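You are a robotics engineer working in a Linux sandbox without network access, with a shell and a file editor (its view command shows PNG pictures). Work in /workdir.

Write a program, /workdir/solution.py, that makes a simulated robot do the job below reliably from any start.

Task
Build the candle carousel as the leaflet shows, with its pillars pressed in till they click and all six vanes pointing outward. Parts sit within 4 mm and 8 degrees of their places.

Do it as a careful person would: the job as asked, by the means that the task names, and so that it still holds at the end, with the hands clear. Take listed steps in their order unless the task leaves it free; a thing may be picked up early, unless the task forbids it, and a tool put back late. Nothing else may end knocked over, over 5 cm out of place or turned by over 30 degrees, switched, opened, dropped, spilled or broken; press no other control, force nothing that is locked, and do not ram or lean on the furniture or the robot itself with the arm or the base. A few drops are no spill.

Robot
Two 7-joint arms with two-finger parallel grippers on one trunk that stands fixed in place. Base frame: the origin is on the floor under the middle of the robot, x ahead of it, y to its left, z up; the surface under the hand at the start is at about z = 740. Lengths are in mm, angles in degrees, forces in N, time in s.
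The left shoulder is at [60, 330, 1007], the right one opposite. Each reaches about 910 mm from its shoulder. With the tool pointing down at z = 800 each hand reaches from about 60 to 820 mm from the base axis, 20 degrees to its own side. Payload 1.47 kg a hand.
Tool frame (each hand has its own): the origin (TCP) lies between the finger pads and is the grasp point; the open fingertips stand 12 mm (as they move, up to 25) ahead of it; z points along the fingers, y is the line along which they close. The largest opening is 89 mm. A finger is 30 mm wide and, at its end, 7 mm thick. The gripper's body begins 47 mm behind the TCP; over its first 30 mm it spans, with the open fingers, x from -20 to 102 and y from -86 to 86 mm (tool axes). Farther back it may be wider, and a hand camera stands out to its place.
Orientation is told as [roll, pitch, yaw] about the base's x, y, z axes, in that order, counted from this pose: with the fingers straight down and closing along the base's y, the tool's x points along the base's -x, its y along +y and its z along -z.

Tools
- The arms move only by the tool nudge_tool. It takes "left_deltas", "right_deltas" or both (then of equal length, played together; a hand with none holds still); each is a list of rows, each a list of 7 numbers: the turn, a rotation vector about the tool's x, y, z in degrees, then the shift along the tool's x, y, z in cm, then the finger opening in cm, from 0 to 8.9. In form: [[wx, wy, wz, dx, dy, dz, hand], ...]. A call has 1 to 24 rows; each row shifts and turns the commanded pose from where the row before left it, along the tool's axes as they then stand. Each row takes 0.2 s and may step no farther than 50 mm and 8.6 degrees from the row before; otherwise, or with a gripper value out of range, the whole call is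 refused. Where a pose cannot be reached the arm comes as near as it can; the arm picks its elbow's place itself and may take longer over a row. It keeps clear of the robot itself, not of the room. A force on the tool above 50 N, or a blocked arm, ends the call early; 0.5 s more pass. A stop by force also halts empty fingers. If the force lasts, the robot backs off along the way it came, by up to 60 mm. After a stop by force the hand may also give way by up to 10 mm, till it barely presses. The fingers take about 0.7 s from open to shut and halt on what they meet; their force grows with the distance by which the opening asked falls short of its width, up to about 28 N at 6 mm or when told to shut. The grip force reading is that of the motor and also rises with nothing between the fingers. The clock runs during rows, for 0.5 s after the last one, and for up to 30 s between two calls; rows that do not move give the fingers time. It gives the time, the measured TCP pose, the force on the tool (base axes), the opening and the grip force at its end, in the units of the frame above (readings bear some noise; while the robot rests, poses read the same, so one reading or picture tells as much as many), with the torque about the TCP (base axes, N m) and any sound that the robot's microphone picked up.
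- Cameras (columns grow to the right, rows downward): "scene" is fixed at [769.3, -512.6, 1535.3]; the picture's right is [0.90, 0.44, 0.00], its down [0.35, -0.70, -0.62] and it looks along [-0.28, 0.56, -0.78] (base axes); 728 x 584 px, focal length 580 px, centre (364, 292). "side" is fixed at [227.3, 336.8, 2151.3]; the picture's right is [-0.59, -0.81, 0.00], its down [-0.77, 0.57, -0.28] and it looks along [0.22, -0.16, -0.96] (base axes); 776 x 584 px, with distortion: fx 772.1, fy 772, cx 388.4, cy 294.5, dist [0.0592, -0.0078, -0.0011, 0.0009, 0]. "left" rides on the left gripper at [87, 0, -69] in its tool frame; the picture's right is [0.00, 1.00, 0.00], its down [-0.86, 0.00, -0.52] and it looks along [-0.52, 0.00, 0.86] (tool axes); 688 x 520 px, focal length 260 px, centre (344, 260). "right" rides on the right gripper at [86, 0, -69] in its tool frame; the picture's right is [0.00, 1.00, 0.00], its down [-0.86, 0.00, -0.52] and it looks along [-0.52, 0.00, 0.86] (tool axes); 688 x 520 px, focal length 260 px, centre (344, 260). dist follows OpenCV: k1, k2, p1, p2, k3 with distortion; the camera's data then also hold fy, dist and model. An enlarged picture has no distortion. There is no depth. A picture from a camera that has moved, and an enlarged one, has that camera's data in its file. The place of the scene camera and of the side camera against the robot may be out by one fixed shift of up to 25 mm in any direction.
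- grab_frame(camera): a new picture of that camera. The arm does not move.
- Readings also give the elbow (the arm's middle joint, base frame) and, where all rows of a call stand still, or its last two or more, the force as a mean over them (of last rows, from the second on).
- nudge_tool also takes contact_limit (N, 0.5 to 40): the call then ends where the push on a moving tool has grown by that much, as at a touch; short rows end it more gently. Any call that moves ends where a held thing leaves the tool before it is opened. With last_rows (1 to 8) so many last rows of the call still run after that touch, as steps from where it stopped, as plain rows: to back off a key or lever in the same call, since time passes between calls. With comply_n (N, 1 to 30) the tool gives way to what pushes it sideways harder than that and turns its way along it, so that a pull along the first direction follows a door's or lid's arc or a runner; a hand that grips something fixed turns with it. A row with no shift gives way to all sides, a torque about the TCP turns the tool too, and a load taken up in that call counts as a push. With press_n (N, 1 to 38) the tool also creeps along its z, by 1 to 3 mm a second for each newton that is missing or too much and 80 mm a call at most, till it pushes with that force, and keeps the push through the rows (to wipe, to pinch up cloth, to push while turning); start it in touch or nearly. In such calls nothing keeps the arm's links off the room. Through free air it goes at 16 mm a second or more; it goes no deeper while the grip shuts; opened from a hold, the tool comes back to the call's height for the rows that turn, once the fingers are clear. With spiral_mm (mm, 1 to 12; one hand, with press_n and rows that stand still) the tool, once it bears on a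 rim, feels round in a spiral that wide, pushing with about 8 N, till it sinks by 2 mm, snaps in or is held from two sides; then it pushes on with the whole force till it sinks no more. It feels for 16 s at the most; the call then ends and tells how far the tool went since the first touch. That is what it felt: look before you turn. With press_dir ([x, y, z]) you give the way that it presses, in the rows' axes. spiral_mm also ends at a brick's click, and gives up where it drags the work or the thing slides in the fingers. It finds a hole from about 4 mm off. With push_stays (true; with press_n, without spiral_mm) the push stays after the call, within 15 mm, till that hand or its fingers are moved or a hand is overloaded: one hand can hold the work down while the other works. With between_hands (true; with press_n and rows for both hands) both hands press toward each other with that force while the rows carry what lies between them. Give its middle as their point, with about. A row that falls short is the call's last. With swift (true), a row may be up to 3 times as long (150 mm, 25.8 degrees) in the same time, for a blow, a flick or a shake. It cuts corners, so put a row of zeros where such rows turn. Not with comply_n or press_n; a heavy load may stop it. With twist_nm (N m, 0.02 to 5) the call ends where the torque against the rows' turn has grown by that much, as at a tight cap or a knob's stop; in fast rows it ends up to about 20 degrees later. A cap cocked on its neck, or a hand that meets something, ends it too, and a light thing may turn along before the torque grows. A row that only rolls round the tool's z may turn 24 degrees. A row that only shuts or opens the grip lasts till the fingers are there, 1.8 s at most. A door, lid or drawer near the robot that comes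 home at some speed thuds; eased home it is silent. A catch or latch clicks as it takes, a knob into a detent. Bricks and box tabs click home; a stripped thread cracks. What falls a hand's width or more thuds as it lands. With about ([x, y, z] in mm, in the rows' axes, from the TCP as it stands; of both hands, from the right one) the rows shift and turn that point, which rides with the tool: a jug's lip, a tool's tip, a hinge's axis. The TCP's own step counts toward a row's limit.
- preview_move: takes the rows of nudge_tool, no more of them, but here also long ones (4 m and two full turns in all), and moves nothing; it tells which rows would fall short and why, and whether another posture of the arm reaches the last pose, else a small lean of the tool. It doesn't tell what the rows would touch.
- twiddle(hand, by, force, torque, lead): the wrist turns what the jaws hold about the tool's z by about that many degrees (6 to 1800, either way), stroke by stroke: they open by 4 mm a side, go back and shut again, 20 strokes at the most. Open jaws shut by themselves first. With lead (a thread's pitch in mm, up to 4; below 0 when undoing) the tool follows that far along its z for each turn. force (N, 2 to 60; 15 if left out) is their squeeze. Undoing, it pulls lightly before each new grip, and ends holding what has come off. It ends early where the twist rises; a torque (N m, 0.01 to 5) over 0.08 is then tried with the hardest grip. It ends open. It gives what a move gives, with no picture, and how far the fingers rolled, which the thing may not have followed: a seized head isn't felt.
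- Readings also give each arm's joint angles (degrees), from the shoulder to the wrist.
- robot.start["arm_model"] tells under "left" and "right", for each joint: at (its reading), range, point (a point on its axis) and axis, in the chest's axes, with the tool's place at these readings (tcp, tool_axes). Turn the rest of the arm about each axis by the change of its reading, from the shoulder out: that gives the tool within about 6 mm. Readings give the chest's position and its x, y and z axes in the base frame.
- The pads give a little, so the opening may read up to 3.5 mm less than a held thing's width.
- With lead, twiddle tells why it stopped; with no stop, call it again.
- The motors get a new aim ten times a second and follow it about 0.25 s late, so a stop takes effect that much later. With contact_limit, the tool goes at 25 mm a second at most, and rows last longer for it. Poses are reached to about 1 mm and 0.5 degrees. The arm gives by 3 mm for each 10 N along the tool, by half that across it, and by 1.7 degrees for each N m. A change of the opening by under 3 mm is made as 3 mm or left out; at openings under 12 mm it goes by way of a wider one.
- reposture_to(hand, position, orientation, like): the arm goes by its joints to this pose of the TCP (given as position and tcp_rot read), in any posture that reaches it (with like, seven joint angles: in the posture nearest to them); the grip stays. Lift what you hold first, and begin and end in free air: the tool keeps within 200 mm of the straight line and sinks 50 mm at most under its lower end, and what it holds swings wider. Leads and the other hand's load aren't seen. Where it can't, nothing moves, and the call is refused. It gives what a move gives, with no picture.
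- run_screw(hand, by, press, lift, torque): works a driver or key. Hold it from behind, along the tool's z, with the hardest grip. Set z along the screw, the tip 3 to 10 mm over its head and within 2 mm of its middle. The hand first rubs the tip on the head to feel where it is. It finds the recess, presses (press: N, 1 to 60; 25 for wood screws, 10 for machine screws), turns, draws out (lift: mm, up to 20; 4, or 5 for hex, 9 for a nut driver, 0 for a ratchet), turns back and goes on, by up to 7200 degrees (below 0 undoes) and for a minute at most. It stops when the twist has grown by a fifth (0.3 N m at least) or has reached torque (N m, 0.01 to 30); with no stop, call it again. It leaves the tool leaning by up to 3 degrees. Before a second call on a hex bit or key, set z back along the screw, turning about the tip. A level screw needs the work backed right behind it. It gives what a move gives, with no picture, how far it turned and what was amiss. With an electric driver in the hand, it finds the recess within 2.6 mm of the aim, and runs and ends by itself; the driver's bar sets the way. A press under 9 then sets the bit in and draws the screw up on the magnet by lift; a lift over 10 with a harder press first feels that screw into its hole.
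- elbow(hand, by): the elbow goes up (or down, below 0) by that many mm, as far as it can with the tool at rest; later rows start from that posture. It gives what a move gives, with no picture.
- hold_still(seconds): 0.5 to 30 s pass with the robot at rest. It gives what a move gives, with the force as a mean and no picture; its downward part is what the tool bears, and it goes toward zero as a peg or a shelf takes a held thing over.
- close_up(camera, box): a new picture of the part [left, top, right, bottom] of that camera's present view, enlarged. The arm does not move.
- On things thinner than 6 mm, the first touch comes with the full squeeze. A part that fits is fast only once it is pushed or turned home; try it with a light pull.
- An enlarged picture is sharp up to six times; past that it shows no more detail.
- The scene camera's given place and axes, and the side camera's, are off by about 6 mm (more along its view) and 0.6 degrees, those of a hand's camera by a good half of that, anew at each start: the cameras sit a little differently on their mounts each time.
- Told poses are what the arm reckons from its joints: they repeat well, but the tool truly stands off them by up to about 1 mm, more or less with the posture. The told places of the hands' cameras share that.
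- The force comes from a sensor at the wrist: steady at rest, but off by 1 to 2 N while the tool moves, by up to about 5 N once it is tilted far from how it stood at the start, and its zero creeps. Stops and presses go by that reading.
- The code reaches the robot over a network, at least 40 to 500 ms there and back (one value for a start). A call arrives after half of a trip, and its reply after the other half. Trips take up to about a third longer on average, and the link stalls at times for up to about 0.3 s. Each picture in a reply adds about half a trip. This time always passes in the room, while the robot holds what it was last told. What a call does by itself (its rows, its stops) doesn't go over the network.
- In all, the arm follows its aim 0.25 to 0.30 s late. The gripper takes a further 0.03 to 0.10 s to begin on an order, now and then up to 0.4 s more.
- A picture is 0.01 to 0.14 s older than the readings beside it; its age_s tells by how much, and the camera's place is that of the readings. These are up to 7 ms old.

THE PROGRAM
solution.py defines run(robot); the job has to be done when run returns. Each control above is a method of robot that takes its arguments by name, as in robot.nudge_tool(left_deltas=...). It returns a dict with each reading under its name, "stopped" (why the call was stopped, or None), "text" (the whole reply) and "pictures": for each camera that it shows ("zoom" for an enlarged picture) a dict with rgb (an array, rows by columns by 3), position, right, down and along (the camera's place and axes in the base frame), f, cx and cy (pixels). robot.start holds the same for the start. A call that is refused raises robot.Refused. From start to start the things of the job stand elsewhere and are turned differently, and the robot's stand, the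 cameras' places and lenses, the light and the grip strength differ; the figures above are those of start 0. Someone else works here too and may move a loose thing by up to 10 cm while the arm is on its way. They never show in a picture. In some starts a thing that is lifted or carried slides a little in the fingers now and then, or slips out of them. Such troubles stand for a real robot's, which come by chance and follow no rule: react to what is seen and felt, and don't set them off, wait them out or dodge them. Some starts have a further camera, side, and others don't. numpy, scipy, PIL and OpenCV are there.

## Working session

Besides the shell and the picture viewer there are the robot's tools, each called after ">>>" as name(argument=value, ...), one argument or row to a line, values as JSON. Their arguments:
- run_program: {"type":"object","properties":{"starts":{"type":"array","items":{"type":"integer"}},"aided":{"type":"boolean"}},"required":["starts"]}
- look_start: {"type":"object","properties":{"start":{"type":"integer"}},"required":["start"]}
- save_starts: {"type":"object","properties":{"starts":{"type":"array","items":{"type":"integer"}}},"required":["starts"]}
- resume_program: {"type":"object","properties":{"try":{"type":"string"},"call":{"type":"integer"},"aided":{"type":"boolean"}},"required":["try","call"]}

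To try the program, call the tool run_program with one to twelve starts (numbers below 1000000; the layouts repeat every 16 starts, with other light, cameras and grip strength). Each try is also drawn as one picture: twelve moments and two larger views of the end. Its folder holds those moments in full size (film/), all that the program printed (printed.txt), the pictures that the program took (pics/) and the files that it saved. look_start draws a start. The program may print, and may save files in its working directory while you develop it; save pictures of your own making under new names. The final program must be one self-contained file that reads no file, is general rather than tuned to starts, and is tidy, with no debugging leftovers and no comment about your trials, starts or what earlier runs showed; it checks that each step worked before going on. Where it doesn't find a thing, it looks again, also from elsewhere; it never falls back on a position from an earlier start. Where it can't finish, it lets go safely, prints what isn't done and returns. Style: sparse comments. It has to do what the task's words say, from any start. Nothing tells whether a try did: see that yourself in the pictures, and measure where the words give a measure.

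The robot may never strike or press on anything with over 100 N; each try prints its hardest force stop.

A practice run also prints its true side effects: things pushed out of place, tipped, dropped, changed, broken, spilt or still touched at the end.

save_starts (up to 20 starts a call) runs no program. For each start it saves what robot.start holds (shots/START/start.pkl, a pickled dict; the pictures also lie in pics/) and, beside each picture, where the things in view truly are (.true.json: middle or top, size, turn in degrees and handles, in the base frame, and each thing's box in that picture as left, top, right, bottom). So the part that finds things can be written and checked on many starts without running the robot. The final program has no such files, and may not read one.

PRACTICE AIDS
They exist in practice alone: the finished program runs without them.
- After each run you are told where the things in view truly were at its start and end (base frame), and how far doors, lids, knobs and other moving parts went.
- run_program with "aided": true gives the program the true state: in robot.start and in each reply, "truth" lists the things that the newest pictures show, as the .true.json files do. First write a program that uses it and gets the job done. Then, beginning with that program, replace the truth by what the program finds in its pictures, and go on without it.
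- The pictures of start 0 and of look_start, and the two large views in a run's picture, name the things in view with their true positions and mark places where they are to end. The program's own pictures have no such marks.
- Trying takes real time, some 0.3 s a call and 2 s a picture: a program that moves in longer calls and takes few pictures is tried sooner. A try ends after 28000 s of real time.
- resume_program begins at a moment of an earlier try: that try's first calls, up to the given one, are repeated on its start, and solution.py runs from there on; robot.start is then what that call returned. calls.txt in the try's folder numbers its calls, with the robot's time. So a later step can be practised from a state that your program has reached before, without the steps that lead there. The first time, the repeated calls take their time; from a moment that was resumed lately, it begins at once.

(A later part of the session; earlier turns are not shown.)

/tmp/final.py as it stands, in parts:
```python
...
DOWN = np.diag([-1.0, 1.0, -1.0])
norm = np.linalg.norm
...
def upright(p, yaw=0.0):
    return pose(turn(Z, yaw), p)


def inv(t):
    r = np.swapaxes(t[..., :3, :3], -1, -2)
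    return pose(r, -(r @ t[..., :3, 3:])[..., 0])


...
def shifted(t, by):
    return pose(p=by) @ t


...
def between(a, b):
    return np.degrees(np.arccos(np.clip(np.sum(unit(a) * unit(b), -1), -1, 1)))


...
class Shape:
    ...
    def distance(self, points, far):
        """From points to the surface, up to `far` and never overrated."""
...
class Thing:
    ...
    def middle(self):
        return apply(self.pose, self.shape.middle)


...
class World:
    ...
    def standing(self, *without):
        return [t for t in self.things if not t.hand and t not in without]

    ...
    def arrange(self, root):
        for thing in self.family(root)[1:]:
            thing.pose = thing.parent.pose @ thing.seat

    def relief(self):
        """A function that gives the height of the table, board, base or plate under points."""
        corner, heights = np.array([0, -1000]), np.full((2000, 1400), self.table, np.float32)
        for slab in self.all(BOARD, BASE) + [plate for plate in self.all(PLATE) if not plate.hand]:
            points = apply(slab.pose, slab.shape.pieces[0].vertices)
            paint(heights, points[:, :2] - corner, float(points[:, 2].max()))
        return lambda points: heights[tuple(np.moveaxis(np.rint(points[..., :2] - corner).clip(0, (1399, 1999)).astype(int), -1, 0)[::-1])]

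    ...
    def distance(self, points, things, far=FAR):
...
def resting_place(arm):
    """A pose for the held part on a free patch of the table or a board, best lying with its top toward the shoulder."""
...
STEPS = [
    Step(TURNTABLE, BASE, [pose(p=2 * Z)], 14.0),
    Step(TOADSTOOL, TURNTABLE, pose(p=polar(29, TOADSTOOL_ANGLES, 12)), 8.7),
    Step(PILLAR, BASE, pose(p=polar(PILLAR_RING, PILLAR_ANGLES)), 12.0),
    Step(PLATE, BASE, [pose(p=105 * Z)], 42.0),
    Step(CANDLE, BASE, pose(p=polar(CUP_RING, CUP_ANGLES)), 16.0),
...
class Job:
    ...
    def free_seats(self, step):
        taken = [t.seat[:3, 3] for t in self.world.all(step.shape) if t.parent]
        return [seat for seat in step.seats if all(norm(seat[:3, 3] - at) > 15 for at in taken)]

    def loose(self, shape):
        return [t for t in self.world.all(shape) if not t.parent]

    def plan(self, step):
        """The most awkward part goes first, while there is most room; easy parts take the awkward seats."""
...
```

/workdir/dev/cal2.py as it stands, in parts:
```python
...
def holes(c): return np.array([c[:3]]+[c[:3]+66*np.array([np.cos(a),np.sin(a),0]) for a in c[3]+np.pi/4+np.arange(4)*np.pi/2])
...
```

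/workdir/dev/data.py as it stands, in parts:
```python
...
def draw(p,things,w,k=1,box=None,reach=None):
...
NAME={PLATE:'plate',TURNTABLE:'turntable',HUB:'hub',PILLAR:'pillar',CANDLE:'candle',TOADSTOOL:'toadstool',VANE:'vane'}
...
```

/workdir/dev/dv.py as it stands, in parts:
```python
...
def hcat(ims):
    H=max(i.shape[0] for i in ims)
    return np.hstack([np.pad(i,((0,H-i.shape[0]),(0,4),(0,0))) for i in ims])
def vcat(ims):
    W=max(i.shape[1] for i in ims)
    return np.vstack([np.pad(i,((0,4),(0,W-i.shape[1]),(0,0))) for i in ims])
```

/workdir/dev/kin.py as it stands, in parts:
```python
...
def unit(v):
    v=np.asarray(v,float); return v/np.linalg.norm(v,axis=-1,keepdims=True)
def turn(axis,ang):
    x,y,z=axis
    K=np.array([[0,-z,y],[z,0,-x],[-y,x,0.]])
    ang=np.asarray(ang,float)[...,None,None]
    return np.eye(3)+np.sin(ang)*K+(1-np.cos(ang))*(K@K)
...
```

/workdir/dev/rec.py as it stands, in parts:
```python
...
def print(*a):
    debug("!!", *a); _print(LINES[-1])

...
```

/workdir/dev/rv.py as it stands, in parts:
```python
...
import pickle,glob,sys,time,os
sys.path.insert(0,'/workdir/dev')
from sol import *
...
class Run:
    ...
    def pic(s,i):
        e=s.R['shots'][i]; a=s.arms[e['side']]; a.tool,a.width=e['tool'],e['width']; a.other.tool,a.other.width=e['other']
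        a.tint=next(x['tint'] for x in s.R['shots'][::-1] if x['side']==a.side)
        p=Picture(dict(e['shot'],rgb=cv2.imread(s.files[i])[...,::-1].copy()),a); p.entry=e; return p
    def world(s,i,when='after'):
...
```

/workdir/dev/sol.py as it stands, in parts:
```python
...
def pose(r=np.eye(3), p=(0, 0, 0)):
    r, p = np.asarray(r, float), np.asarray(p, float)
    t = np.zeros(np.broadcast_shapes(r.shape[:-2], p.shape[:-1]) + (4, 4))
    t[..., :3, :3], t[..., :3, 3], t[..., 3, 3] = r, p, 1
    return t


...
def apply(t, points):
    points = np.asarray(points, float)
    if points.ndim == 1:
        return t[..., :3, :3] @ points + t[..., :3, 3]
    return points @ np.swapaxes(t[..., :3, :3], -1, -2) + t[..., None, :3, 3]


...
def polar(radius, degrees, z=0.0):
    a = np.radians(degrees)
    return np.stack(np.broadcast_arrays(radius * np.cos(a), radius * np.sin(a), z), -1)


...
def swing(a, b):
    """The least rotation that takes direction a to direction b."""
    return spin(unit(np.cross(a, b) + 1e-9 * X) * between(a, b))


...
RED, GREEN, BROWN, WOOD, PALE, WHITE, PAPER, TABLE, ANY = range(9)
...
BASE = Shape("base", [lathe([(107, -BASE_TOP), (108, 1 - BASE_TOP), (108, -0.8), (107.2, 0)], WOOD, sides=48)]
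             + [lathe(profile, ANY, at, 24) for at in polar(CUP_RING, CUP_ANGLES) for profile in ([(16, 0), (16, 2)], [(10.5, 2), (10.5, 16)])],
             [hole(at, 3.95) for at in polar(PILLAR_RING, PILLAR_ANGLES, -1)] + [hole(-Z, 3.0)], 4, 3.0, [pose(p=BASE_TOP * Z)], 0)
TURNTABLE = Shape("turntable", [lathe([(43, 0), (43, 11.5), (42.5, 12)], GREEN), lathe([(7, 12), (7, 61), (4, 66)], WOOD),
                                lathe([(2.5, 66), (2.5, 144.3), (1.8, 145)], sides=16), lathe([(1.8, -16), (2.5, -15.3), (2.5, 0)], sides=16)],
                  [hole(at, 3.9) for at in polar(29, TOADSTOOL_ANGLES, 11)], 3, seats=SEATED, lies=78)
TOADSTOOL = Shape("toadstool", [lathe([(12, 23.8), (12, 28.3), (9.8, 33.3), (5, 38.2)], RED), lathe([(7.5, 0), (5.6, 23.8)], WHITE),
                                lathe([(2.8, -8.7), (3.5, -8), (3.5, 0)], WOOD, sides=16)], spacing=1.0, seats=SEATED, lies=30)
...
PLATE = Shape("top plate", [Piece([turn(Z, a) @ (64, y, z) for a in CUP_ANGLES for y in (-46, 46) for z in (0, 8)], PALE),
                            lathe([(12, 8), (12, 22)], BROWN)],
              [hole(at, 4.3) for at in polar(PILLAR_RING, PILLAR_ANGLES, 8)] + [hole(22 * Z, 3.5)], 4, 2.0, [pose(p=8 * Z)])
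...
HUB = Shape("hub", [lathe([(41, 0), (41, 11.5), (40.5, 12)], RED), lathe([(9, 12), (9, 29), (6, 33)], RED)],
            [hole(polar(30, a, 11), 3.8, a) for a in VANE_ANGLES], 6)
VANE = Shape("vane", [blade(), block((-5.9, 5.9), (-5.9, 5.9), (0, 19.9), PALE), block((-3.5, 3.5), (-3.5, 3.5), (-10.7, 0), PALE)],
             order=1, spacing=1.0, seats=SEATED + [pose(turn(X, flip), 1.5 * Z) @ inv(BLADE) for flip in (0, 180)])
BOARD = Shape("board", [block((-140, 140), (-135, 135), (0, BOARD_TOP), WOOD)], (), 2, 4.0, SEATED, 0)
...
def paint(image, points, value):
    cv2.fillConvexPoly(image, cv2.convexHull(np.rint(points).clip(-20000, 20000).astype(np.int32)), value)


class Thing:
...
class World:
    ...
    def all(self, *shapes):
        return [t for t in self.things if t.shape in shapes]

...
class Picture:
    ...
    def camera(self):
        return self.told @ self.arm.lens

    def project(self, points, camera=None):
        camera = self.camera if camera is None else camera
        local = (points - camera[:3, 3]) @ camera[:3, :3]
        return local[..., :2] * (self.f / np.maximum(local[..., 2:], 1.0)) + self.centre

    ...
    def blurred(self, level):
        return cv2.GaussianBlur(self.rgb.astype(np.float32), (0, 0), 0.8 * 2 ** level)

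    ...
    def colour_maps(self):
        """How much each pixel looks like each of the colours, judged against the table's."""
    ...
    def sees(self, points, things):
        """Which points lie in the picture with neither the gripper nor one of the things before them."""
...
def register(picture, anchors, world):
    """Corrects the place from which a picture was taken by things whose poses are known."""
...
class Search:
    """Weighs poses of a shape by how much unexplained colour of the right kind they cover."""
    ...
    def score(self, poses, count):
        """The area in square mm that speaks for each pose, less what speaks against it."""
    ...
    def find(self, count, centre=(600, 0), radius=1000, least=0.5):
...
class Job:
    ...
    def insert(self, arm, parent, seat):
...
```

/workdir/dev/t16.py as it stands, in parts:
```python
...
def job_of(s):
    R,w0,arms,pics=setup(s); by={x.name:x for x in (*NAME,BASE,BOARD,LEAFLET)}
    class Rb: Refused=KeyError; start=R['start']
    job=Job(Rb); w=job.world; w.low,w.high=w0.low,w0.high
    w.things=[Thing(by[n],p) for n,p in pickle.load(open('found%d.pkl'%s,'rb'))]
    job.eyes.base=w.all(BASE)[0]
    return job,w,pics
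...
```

View /workdir/v/a.png

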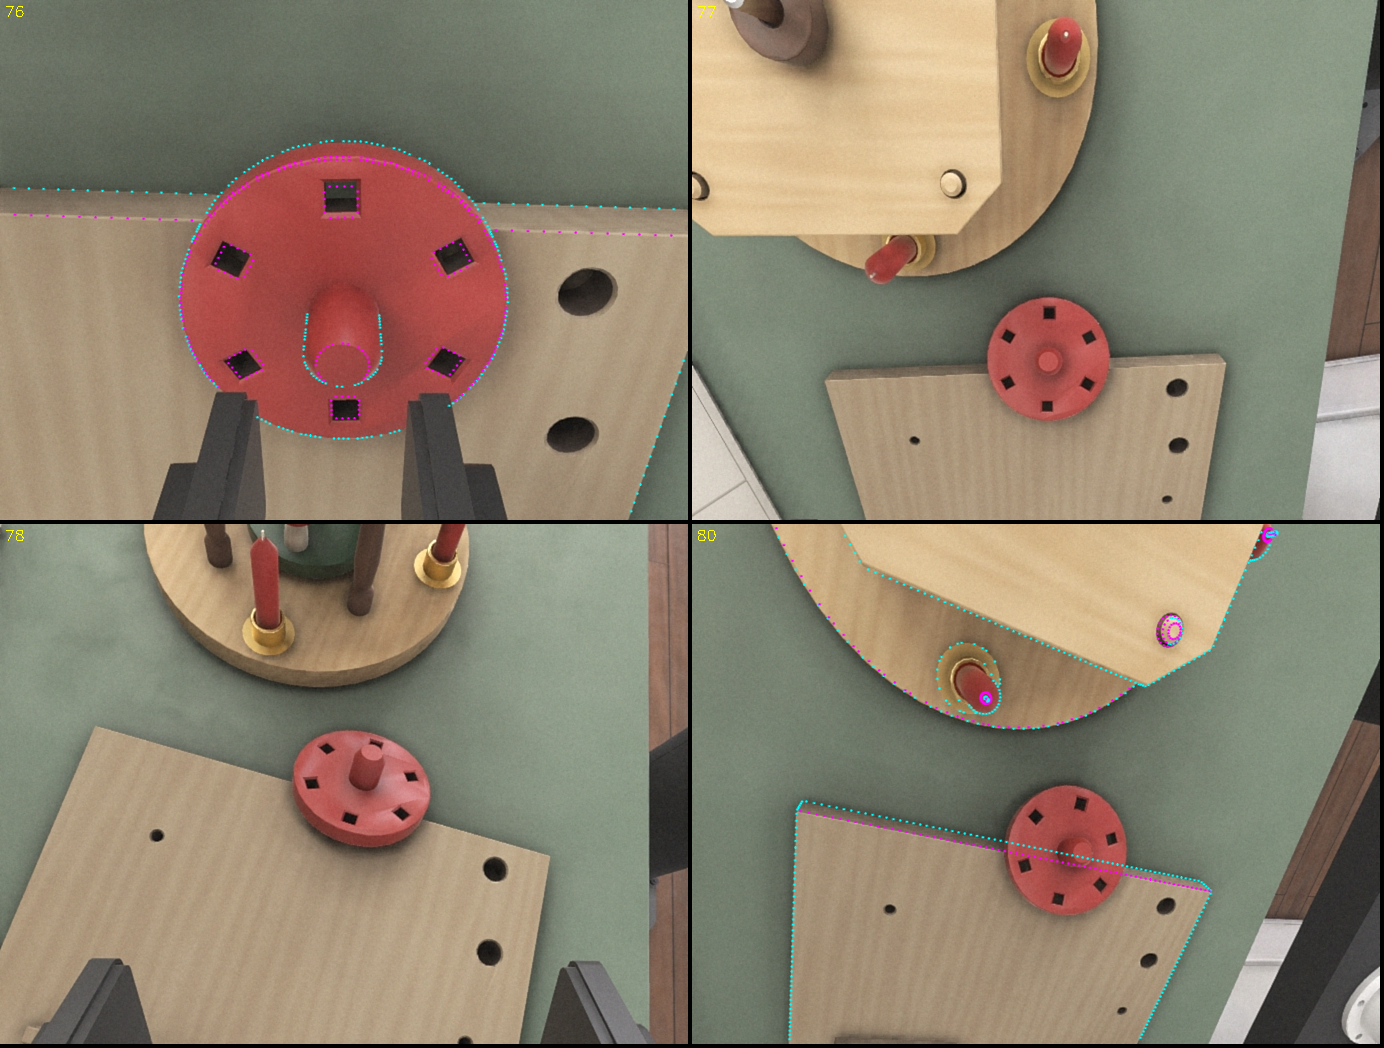

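```bash
cd /workdir && cat > /tmp/a.py <<'E'
import sys; sys.path.insert(0,'/workdir/dev')
from rv import *
r=Run(18,26)
old=Search.refine
def ref(s,at):
    t=old(s,at); print('from',apply(at,s.shape.middle),at[:3,2],'->',t.middle,t.pose[:3,2],round(t.quality,2),s.score(t.pose[None],400)); return t
Search.refine=ref
ims=[]
for ids in ((77,78),(79,80),(81,82)):
    w=r.world(ids[0],'before')
    pics=[r.pic(i) for i in ids]
    for p in pics: register(p,w.all(BASE,BOARD),w)
    S=Search(HUB,pics,w)
    f=S.find(1,(470,170),260,0.6)
    print('=>',f[0].middle,f[0].pose[:3,2])
    ims+=[draw(p,f,w,3,apply(f[0].pose,HUB.sparse)) for p in pics]
print([ (rest[:3,2].round(2),rest[2,3].round(1)) for rest in HUB.rests])
cv2.imwrite('/workdir/v/a.png',vcat([hcat(ims[i:i+2]) for i in range(0,len(ims),2)]))
E
python3 /tmp/a.py
```

```text
from [468.23 190.07 757.19] [-0.34  0.4  -0.85] -> [465.58 189.3  752.66] [-0.12  0.36 -0.92] 0.69 [3749.35]
from [467.07 190.93 757.19] [ 0.28  0.44 -0.85] -> [467.45 190.71 749.7 ] [ 0.04  0.38 -0.93] 0.78 [3980.91]
from [462.99 183.47 757.19] [-0.51  0.13 -0.85] -> [462.81 186.86 757.73] [-0.43  0.25 -0.87] 0.51 [3658.95]
from [468.69 186.3  756.5 ] [-0. -0. -1.] -> [466.48 184.82 756.48] [-0.01  0.01 -1.  ] 0.61 [3840.71]
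=> [467.45 190.71 749.7 ] [ 0.04  0.38 -0.93]
from [470.76 190.93 757.19] [ 0.28  0.44 -0.85] -> [468.48 189.77 755.64] [ 0.2   0.45 -0.87] 0.69 [3406.41]
from [468.23 190.07 757.19] [-0.34  0.4  -0.85] -> [464.52 188.97 757.85] [-0.32  0.41 -0.85] 0.43 [3062.84]
from [466.6  186.04 757.19] [-0.52  0.02 -0.85] -> [464.02 186.04 757.18] [-0.5   0.1  -0.86] 0.37 [3159.25]
from [468.69 186.3  756.5 ] [-0. -0. -1.] -> [466.98 186.22 756.31] [-0.01  0.01 -1.  ] 0.42 [3388.56]
=> [468.48 189.77 755.64] [ 0.2   0.45 -0.87]
from [469.72 191.35 757.19] [ 0.18  0.49 -0.85] -> [467.71 190.17 755.99] [ 0.11  0.5  -0.86] 0.65 [3434.2]
from [468.23 190.07 757.19] [-0.34  0.4  -0.85] -> [464.45 188.69 757.9 ] [-0.34  0.39 -0.86] 0.43 [3079.89]
from [466.6  186.04 757.19] [-0.52  0.02 -0.85] -> [464.47 186.8  753.44] [-0.31  0.03 -0.95] 0.38 [3320.09]
from [468.69 186.3  756.5 ] [-0. -0. -1.] -> [467.29 186.7  756.09] [ 0.02 -0.   -1.  ] 0.42 [3449.57]
=> [467.71 190.17 755.99] [ 0.11  0.5  -0.86]
[(array([ 0.25, -0.46, -0.85]), np.float64(31.3)), (array([0., 0., 1.]), np.float64(-0.0)), (array([ 0., -0., -1.]), np.float64(33.0))]
```

```bash
cd /workdir && cat dev/t16.py dev/data.py dev/t7.py
```

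```text
from data import *
def job_of(s):
    R,w0,arms,pics=setup(s); by={x.name:x for x in (*NAME,BASE,BOARD,LEAFLET)}
    class Rb: Refused=KeyError; start=R['start']
    job=Job(Rb); w=job.world; w.low,w.high=w0.low,w0.high
    w.things=[Thing(by[n],p) for n,p in pickle.load(open('found%d.pkl'%s,'rb'))]
    job.eyes.base=w.all(BASE)[0]
    return job,w,pics
def top(w,c,size=160,k=3):
    im=np.full((size*k,size*k,3),90,np.uint8)
    for t in sorted(w.things,key=lambda t:t.middle[2]):
        for pc in t.shape.pieces:
            p=(apply(t.pose,pc.vertices)-c)[:,:2]; uv=np.c_[-p[:,1],-p[:,0]]*k+size*k/2
            paint(im,uv,{RED:(40,40,200),GREEN:(40,120,40),WHITE:(255,255,255),BROWN:(30,50,80),PALE:(190,230,250)}.get(pc.colour,(110,160,190)))
    return im
if __name__=='__main__':
  ims=[]
  for s in (4,12):
    job,w,pics=job_of(s); t=next(t for t in w.all(TOADSTOOL) if 60<between(t.pose[:3,2],Z)<100)
    print(s,t.middle,t.pose[:3,2],'wall',w.high,w.low,'own gap',w.distance(apply(t.pose,t.shape.cloud),w.standing(t)).min())
    ims.append(top(w,t.middle))
    for arm in job.arms:
        c=Costs(arm,t); u=c.usable(30); print(arm.side,len(u),np.isfinite(c.values).sum(),[(g.width,round(g.cost,1),round(between((t.pose@g.tool)[:3,2],-Z)),round(between(g.tool[:3,2],-Z))) for g in sorted(u,key=lambda g:g.cost)[:8]])
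  cv2.imwrite('../v/a.png',np.hstack(ims))
import pickle,glob,sys,time
sys.path.insert(0,'/workdir/dev')
from sol import *
import sol
from dv import hcat,vcat
np.set_printoptions(suppress=True,precision=2,linewidth=170)
def rundir(s): return sorted(glob.glob(f'/workdir/runs/009_start{s}')+glob.glob(f'/workdir/runs/01[12]_start{s}'))[-1]
def load(d):
    if isinstance(d,int): d=rundir(d)
    R=pickle.load(open(d+'/rec.pkl','rb'))
    class Rb: Refused=KeyError; start=R['start']
    w=World(); arms={s:Arm(Rb,s,w) for s in('left','right')}
    arms['left'].other,arms['right'].other=arms['right'],arms['left']
    files=sorted((f for f in glob.glob(d+'/pics/*.png') if not f.split('/')[-1].startswith('000')),key=lambda f:int(f.split('/')[-1].split('_')[0]))
    pics=[]
    for e,f in zip(R['shots'],files):
        a=arms[e['side']]; a.tool,a.width=e['tool'],e['width']
        p=Picture(dict(e['shot'],rgb=cv2.imread(f)[...,::-1].copy()),a); p.tag=e['tag']; p.file=f; p.entry=e; pics.append(p)
    return R,w,arms,pics
def draw(p,things,w,k=1,box=None,reach=None):
    im=p.rgb[...,::-1].copy(); o=np.zeros(2)
    if box is not None:
        uv=p.project(box); lo=np.maximum(uv.min(0)-12,0).astype(int); hi=(uv.max(0)+12).astype(int); im=im[lo[1]:max(hi[1],lo[1]+2),lo[0]:max(hi[0],lo[0]+2)]; o=lo
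        if im.size==0: return np.zeros((5,5,3),'u1')
        if k>20: k=k/max(im.shape[:2])
    im=cv2.resize(im,None,fx=k,fy=k,interpolation=cv2.INTER_CUBIC)
    for t in things:
        rows,rim=outline(t,p,[x for x in w.things if x is not t],400)
        for uv,r in zip((p.project(apply(t.pose,t.shape.edges[rows,0]))-o+.5)*k-.5,rim):
            cv2.circle(im,tuple((uv*16).astype(int).tolist()),10,(255,255,0) if r else (255,0,255),-1,cv2.LINE_AA,4)
    return im
def T(R,name): return [t for t in R['start']['truth'] if name in t['name']]
def setup(s):
    R,w,arms,pics=load(s); x=pickle.load(open('/workdir/dev/cal.pkl','rb'))[s]
    for p in pics:
        if p.tag=='wide': p.arm.tint=table_tones(p)
    for a,o in zip(arms.values(),(x[4:10],x[10:16])): a.lens=pose(spin(o[3:]),o[:3])
    w.things.append(Thing(BASE,upright(x[:3],x[3]))); w.low,w.high=Plan(pics,740).bounds()
    return R,w,arms,pics
def rect(p,frame,xr,yr,res=0.5):
    g=grid(np.arange(xr[0],xr[1],res),np.arange(yr[0],yr[1],res),[0]); n=len(np.arange(xr[0],xr[1],res))
    return sample(p.rgb[...,::-1].copy(),p.project(apply(frame,g)).reshape(n,-1,2))
def full(s):
    R,w,arms,pics=setup(s)
    for sh,p in zip((BOARD,BOARD,LEAFLET),pickle.load(open('/workdir/dev/slabs.pkl','rb'))[s]): w.things.append(Thing(sh,p))
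    return R,w,arms,pics
NAME={PLATE:'plate',TURNTABLE:'turntable',HUB:'hub',PILLAR:'pillar',CANDLE:'candle',TOADSTOOL:'toadstool',VANE:'vane'}
def centre(t):
    v=apply(t.pose,t.shape.corners); return (v.min(0)+v.max(0))/2
from data import *
import sys
from multiprocessing import Pool
def one(s):
    cv2.setNumThreads(1)
    R,w,arms,pics=full(s); line='%d'%s; ims=[]
    L,Rb=sorted(w.all(BOARD),key=lambda t:-t.middle[1])
    for p in pics:
        if p.tag!='cal': register(p,w.all(BASE,BOARD),w)
    for sh,n,b,side in ((PLATE,1,L,'left'),(TURNTABLE,1,L,'left'),(HUB,1,L,'left'),(CANDLE,4,L,'left'),(TOADSTOOL,3,L,'left'),(PILLAR,4,Rb,'right'),(VANE,6,Rb,'right')):
        ps=[p for p in pics if p.arm.side==side and p.tag!='cal']; t0=time.time()
        f=Search(sh,ps,w).find(n,b.middle[:2],300)
        line+=' | %s %d %.1fs'%(NAME[sh][:4],len(f),time.time()-t0)
        tr=T(R,NAME[sh])
        for t in f:
            line+=' %d'%(t.quality*100)
            if tr:
                k=min(tr,key=lambda k:norm(k['centre']-t.middle)); e=norm(k['centre']-t.middle); dt=between(t.pose[:3,2],Z)-k['tilt']
                if (e>3 or abs(dt)>5) and not (sh is CANDLE and e>40): line+='(e%.0f t%.0f/%d)'%(e,between(t.pose[:3,2],Z),k['tilt'])
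    pickle.dump([(t.shape.name,t.pose) for t in w.things],open('found%d.pkl'%s,'wb'))
    for side in ('left','right'):
        p=[p for p in pics if p.arm.side==side and p.tag=='survey'][0]; ims.append(draw(p,w.things[4:],w,1.4))
    cv2.imwrite('../v/f%d.png'%s,hcat(ims))
    return line
if __name__=='__main__':
    with Pool(2) as P:
        for l in P.imap(one,[int(a) for a in sys.argv[1:]] or range(16)): print(l,flush=True)
```

```bash
cd /workdir
cat > dev/t19.py <<'E'
"""planner for a dropped part lying at random places: t19.py SHAPE N"""
from t16 import *
from multiprocessing import Pool
SH={v:k for k,v in NAME.items()}
def staged(s,shape,rng):
    job,w,pics=job_of(s)
    for st in STEPS:
        parts=job.loose(st.shape); rng.shuffle(parts)
        n=len(parts) if st.shape is not shape else rng.integers(len(parts))
        for p,seat in zip(parts[:n],rng.permutation(np.array(st.seats))):
            p.parent,p.seat=w.all(st.parent)[0],seat; w.arrange(p.parent)
        if st.shape is shape: return job,w,parts[n],st
def drop(w,part,rng,rests=None):
    rests=part.shape.lying if rests is None else rests
    rel=w.relief(); home=part.middle; base=w.all(BASE)[0].middle
    for _ in range(3000):
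        xy=home+(base-home)*rng.random()+rng.normal(size=3)*60
        r=upright(np.zeros(3),rng.uniform(0,360))@rests[rng.integers(len(rests))]
        at=shifted(r,(xy-apply(r,part.shape.middle))*(1,1,0)); pts=apply(at,part.shape.cloud); fl=rel(pts)
        if np.ptp(fl)>1 or (pts[:,:2]<w.low).any(): continue
        at=shifted(at,fl.max()*Z)
        if w.distance(apply(at,part.shape.cloud)+Z*.6,w.standing(part)).min()>-0.3: part.pose=at; return
def one(a):
    name,i=a; cv2.setNumThreads(1); rng=np.random.default_rng(i); shape=SH[name]
    job,w,part,st=staged(i%16,shape,rng)
    rests=[r for r in shape.lying if r[2,2]<0.98]
    drop(w,part,rng,rests); t0=time.time()
    base=w.all(BASE)[0]
    line='%s %d at %s base %.0f tilt %d near %.0f:'%(name,i,part.middle.round(),norm((part.middle-base.middle)[:2]),between(part.pose[:3,2],Z),w.distance(apply(part.pose,shape.cloud),[t for t in w.standing(part) if t.shape not in (BOARD,BASE)]+[]).min() if 0 else min(t.shape.distance(apply(inv(t.pose)@part.pose,shape.sparse),99.).min() for t in w.standing(part) if t.shape not in (BOARD,)))
    for k in range(12):
        if not job.free_seats(st): break
        try: p,r=job.plan(st)
        except Setback as e: line+=' NONE'; break
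        g=r.first
        if p is part: line+=' | %s%.1f w%d l%d'%(g.arm.side[0],r.cost,g.width,between((p.pose@g.tool)[:3,2],-Z))+('>%d'%r.second.width if r.second else '')
        if r.seat is None:
            a=g.arm; a.held,a.grasp,a.hold,p.hand=p,g,inv(g.tool),a
            try: p.pose=resting_place(a); line+=' DOWN'
            except Setback as e: line+=' NOPLACE'; break
            finally: a.held=p.hand=None
            continue
        p.parent,p.seat=w.all(st.parent)[0],r.seat; w.arrange(p.parent)
        if p is part: break
    return line+' %.0fs'%(time.time()-t0)
if __name__=='__main__':
    print({n:[round(between(r[:3,2],Z)) for r in s.lying] for n,s in SH.items()})
    with Pool(2) as P:
        for l in P.imap(one,[(n,i) for n in sys.argv[1].split(',') for i in range(int(sys.argv[2]))]): print(l,flush=True)
E
cd dev; export OPENBLAS_NUM_THREADS=1; time python3 t19.py candle,pillar,turntable 16
```

```text
{'plate': [165, 168, 0, 180], 'turntable': [21, 107], 'hub': [149, 0, 180], 'pillar': [90], 'candle': [90, 180, 0], 'toadstool': [79, 0, 180], 'vane': [90, 90, 37, 148, 66, 76]}
candle 0 at [489. 490. 765.] base 391 tilt 90 near 5: | l16.0 w13 l30 4s
candle 1 at [545. 418. 765.] base 306 tilt 90 near 64: | l14.3 w13 l1>13 4s
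candle 2 at [473. 110. 912.] base 50 tilt 180 near 2: | l12.3 w13 l15>13 3s
candle 3 at [620.  59. 912.] base 30 tilt 180 near 2: | l10.1 w13 l15>13 10s
candle 4 at [659. -35. 913.] base 27 tilt 180 near 2: | r11.2 w13 l15>13 34s
candle 5 at [564.  -7. 911.] base 47 tilt 180 near 2: | l10.6 w13 l15>13 15s
candle 6 at [485. 305. 797.] base 329 tilt 180 near 57: | r11.2 w13 l29>13 7s
candle 7 at [426. 254. 747.] base 158 tilt 90 near 41: | l15.7 w13 l30 6s
candle 8 at [401. 404. 765.] base 359 tilt 90 near 52: | l15.5 w13 l30 9s
candle 9 at [556. 325. 765.] base 198 tilt 90 near 32: | l17.8 w13 l30 1s
candle 10 at [537. -76. 799.] base 88 tilt 180 near 2: NONE 5s
candle 11 at [486. 249. 780.] base 159 tilt 180 near 44: | l25.6 w13 l0 DOWN | l25.6 w13 l0 DOWN | l25.6 w13 l0 DOWN | l25.6 w13 l0 DOWN | l25.6 w13 l0 DOWN | l25.6 w13 l0 DOWN | l25.6 w13 l0 DOWN | l25.6 w13 l0 DOWN | l25.6 w13 l0 DOWN | l25.6 w13 l0 DOWN | l25.6 w13 l0 DOWN | l25.6 w13 l0 DOWN 23s
candle 12 at [549. 182. 913.] base 67 tilt 180 near 2: | r11.3 w13 l29>13 6s
candle 13 at [587. 231. 780.] base 146 tilt 180 near 25: | r13.9 w13 l29>13 2s
candle 14 at [483. 228. 780.] base 122 tilt 180 near 7: | l10.3 w13 l14>13 4s
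candle 15 at [609. 334. 747.] base 140 tilt 90 near 18: NONE 4s
pillar 0 at [ 578. -136.  766.] base 249 tilt 90 near 10: | r14.0 w16 l1>16 4s
pillar 1 at [ 559. -111.  766.] base 230 tilt 90 near 18: | r13.3 w14 l1>16 5s
pillar 2 at [446. -71. 748.] base 134 tilt 90 near 16: NONE 13s
pillar 3 at [466.  14. 748.] base 132 tilt 90 near 1: | r13.5 w14 l1>16 7s
pillar 4 at [685. -18. 769.] base 58 tilt 90 near 0: | r20.7 w16 l1>16 11s
pillar 5 at [728. -65. 748.] base 172 tilt 90 near 36: | r14.1 w14 l15>16 5s
pillar 6 at [ 597. -143.  748.] base 156 tilt 90 near 19: | r13.3 w14 l1>16 6s
pillar 7 at [408. -69. 748.] base 169 tilt 90 near 36: NONE 19s
pillar 8 at [573. -52. 748.] base 148 tilt 90 near 30: | r13.2 w14 l1>16 5s
pillar 9 at [637. -79. 748.] base 252 tilt 90 near 83: | r13.2 w14 l1>16 5s
pillar 10 at [ 531. -234.  766.] base 245 tilt 90 near 6: | r17.0 w16 l1>16 4s
pillar 11 at [ 540. -184.  766.] base 291 tilt 90 near 2: | r20.0 w16 l30>16 11s
pillar 12 at [472. -24. 748.] base 174 tilt 90 near 3: | l14.0 w16 l1>16 5s
pillar 13 at [766.  40. 748.] base 131 tilt 90 near 9: | r26.5 w16 l45>16 9s
pillar 14 at [633. -14. 748.] base 170 tilt 90 near 4: | r13.3 w14 l1>16 5s
pillar 15 at [561.  69. 748.] base 156 tilt 90 near 33: | r13.2 w14 l1>16 7s
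turntable 0 at [613. 333. 784.] base 222 tilt 106 near 42: | l9.3 w14 l9>5 6s
turntable 1 at [555. 169. 836.] base 70 tilt 21 near 0: | l1.1 w5 l6 0s
turntable 2 at [487.  79. 785.] base 29 tilt 106 near 0: | l12.6 w5 l62 4s
turntable 3 at [781. 125. 766.] base 202 tilt 106 near 11: | l10.0 w14 l17>5 6s
turntable 4 at [628. -15. 836.] base 37 tilt 21 near 0: | l1.2 w5 l12 0s
turntable 5 at [678. 149. 816.] base 147 tilt 21 near 17: | l1.1 w5 l6 0s
turntable 6 at [639. -84. 766.] base 156 tilt 106 near 5: | r9.2 w14 l17>5 14s
turntable 7 at [445.  58. 836.] base 39 tilt 21 near 0: | l1.1 w5 l6 0s
turntable 8 at [589. 132. 816.] base 148 tilt 21 near 14: | l1.1 w5 l6 0s
turntable 9 at [527. 137. 786.] base 24 tilt 106 near 0: | l12.3 w5 l62 3s
turntable 10 at [482. -26. 836.] base 55 tilt 21 near 0: | l1.1 w5 l6 0s
turntable 11 at [551. 103. 786.] base 5 tilt 106 near 0: | l9.3 w14 l17>5 8s
turntable 12 at [477. 234. 766.] base 149 tilt 106 near 20: | l9.2 w14 l9>5 10s
turntable 13 at [473. 186. 766.] base 196 tilt 106 near 33: | l11.7 w5 l62 2s
turntable 14 at [580. 172. 837.] base 30 tilt 21 near 0: | l1.2 w5 l8 0s
turntable 15 at [758. 309. 766.] base 157 tilt 106 near 18: | l10.6 w14 l19>5 7s
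real	3m6.742s
user	6m4.262s
sys	0m1.015s
```

```bash
cd /workdir && cat > dev/t20.py <<'E'
"""search on synthetic parts painted into recorded survey pictures (empty right-hand area): t20.py SHAPES N"""
from rv import *
from data import NAME
from multiprocessing import Pool
SHP={v:k for k,v in NAME.items()}
COL={RED:(.88,.06,-.65),GREEN:(-.14,-.10,-.45),BROWN:(.30,-.03,-.37),WOOD:(.22,-.14,.3),PALE:(.2,-.10,.42),WHITE:(.14,.01,.35),ANY:(0,0,.1)}
def render(p,t,w):
    K=3; big=cv2.resize(p.rgb,None,fx=K,fy=K,interpolation=cv2.INTER_NEAREST); eye=p.camera[:3,3]; faces=[]
    for k,pc in enumerate(t.shape.pieces):
        v=apply(t.pose,pc.vertices); n=pc.hull.equations[:,:3]@t.pose[:3,:3].T
        d=norm(v.mean(0)-eye)
        r,b,g=np.array(COL[pc.colour])+p.arm.tint; base=np.exp([g+r,g,g+b])
        if k==0: d=1e4 if t.shape in (HUB,PLATE,TURNTABLE) and (eye-t.middle)@t.pose[:3,2]>0 else 0 if t.shape in (HUB,PLATE,TURNTABLE) else d
        if t.shape is TURNTABLE and k==3: d=2e4 if (eye-t.middle)@t.pose[:3,2]>0 else -1
        for f,nn in zip(pc.hull.simplices,n):
            if nn@(eye-v[f[0]])>0: faces.append((d,v[f],base*(0.62+0.38*max(nn@unit([.3,.2,1]),0))-4))
        if k==0 and len(t.shape.holes) and t.shape is not PLATE or k==0 and t.shape is PLATE:
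            up=(eye-t.middle)@t.pose[:3,2]>0
            for h in t.shape.holes[:4 if t.shape is PLATE else 6] if up or t.shape is not TURNTABLE else ():
                faces.append((d-1e-3,apply(t.pose,(h if up else h*(1,1,0))+polar(4,np.arange(0,360,30.))),np.array([25,22,20.])))
    for d,v,c in sorted(faces,key=lambda f:-f[0]): paint(big,(p.project(v)+.5)*K-.5,np.clip(c,0,255).tolist())
    new=cv2.resize(big,p.rgb.shape[1::-1],interpolation=cv2.INTER_AREA); m=cv2.dilate(np.uint8((new!=p.rgb).any(2)),np.ones((3,3)))>0
    new=cv2.GaussianBlur(new,(0,0),.6); p.rgb=np.where(m[...,None],np.clip(new+np.random.default_rng(0).normal(size=new.shape)*2,0,255),p.rgb).astype('u1')
def one(a):
    name,i=a; cv2.setNumThreads(1); rng=np.random.default_rng(i); shape=SHP[name]
    r=Run(18,26); ids=[(77,78),(79,80),(81,82),(83,84),(95,96),(97,98)][i%6]; w=r.world(ids[0],'before'); pics=[r.pic(k) for k in ids]
    for p in pics: register(p,w.all(BASE,BOARD),w)
    hub=Thing(HUB,pose(swing(Z,unit([-.04,-.38,.93])),(467,189,755.5))); w.things.append(hub); rel=w.relief()
    for _ in range(5000):
        rests=[x for x in shape.lying if abs(x[2,2])<0.99 or shape in (HUB,PLATE,TOADSTOOL) and x[2,2]>0]
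        at=pose(turn(polar(1,rng.uniform(0,360)),rng.uniform(0,35) if i%3 else 0)@turn(Z,rng.uniform(0,360)))@rests[rng.integers(len(rests))]
        at=shifted(at,np.r_[rng.uniform(380,600),rng.uniform(110,300),0]-apply(at,shape.middle)); pts=apply(at,shape.cloud)
        at=shifted(at,(rel(pts)-pts[:,2]).max()*Z); pts=apply(at,shape.sparse)
        if w.distance(pts,[t for t in w.things if t.shape is not BOARD],30.).min()>5 and all(p.sees(pts,[t for t in w.things if t.shape is not BOARD]).mean()>.85 for p in pics): break
    else: return name,None,''
    t=Thing(shape,at)
    for p in pics: render(p,t,w)
    Picture.blurred.cache_clear(); Picture.colour_maps.cache_clear()
    t0=time.time(); f=Search(shape,pics,w).find(1,t.middle[:2]+rng.normal(size=2)*40,260,0.6)
    e=(norm(f[0].middle-t.middle),between(f[0].pose[:3,2],at[:3,2]),between(f[0].pose[:3,0],at[:3,0])*(shape is VANE),f[0].quality) if f else None
    ok=bool(e) and e[0]<3 and e[1]<6 and e[2]<6
    if not ok:
        im=hcat([draw(p,f,w,230,apply(at,shape.sparse)) for p in pics]); cv2.imwrite('/workdir/v/s_%s%d.png'%(name,i),im)
    return name,ok,'%s %d tilt %.0f %s %.0fs'%(name,i,between(at[:3,2],Z),e and np.round(e,2),time.time()-t0)
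if __name__=='__main__':
    os.system('rm -f /workdir/v/s_*'); S={}
    with Pool(2) as P:
        for n,ok,l in P.imap(one,[(n,i) for n in sys.argv[1].split(',') for i in range(int(sys.argv[2]))]):
            if ok is not None: S.setdefault(n,[]).append(ok)
            if ok is False: print(l,flush=True)
    print({n:'%d/%d'%(sum(v),len(v)) for n,v in S.items()})
E
cd dev; export OPENBLAS_NUM_THREADS=1; time python3 t20.py hub,candle,pillar,toadstool,vane,plate,turntable 18
```

```text
pillar 1 tilt 121 None 1s
pillar 2 tilt 107 None 0s
pillar 8 tilt 61 None 1s
vane 0 tilt 90 None 6s
vane 2 tilt 47 None 6s
vane 3 tilt 66 None 6s
vane 4 tilt 96 None 7s
vane 5 tilt 91 None 6s
vane 6 tilt 76 None 6s
vane 7 tilt 63 None 6s
vane 8 tilt 173 None 6s
vane 9 tilt 90 None 6s
vane 10 tilt 83 None 6s
vane 11 tilt 83 None 6s
vane 12 tilt 90 None 6s
vane 13 tilt 47 None 6s
vane 14 tilt 82 None 6s
vane 15 tilt 90 None 6s
vane 16 tilt 85 None 6s
vane 17 tilt 68 None 6s
plate 0 tilt 165 None 0s
plate 1 tilt 33 None 0s
plate 2 tilt 163 None 0s
plate 3 tilt 165 None 1s
plate 4 tilt 15 None 2s
plate 5 tilt 159 None 0s
plate 6 tilt 168 None 0s
plate 7 tilt 140 None 1s
plate 8 tilt 139 None 0s
plate 9 tilt 165 None 0s
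plate 10 tilt 163 None 2s
plate 11 tilt 23 None 0s
plate 12 tilt 0 None 0s
plate 13 tilt 27 None 0s
plate 14 tilt 15 None 0s
plate 15 tilt 0 None 0s
plate 16 tilt 144 None 2s
plate 17 tilt 30 None 0s
turntable 2 tilt 94 None 5s
turntable 10 tilt 111 None 4s
turntable 14 tilt 122 None 5s
{'hub': '12/18', 'candle': '17/18', 'pillar': '12/18', 'toadstool': '18/18', 'vane': '1/18', 'plate': '0/18', 'turntable': '14/18'}
real	2m0.545s
user	3m52.906s
sys	0m1.603s
```

```bash
cd /workdir && sed -i 's/ok=bool(e) and e\[0\]<3 and e\[1\]<6 and e\[2\]<6/ok=bool(e and e[0]<3 and e[1]<6 and e[2]<6)/' dev/t20.py; python3 - <<'E'
import cv2,glob,sys
sys.path.insert(0,'dev')
from dv import hcat,vcat
fs=[f'v/s_{n}.png' for n in 'vane0 vane2 vane3 plate12 plate4 pillar1 pillar2 pillar8 turntable2'.split()]+sorted(glob.glob('v/s_hub*'))[:3]
ims=[cv2.imread(f) for f in fs]
cv2.imwrite('v/a.png',vcat([hcat(ims[i:i+3]) for i in range(0,len(ims),3)]))
E
```

```text
(no output)
```

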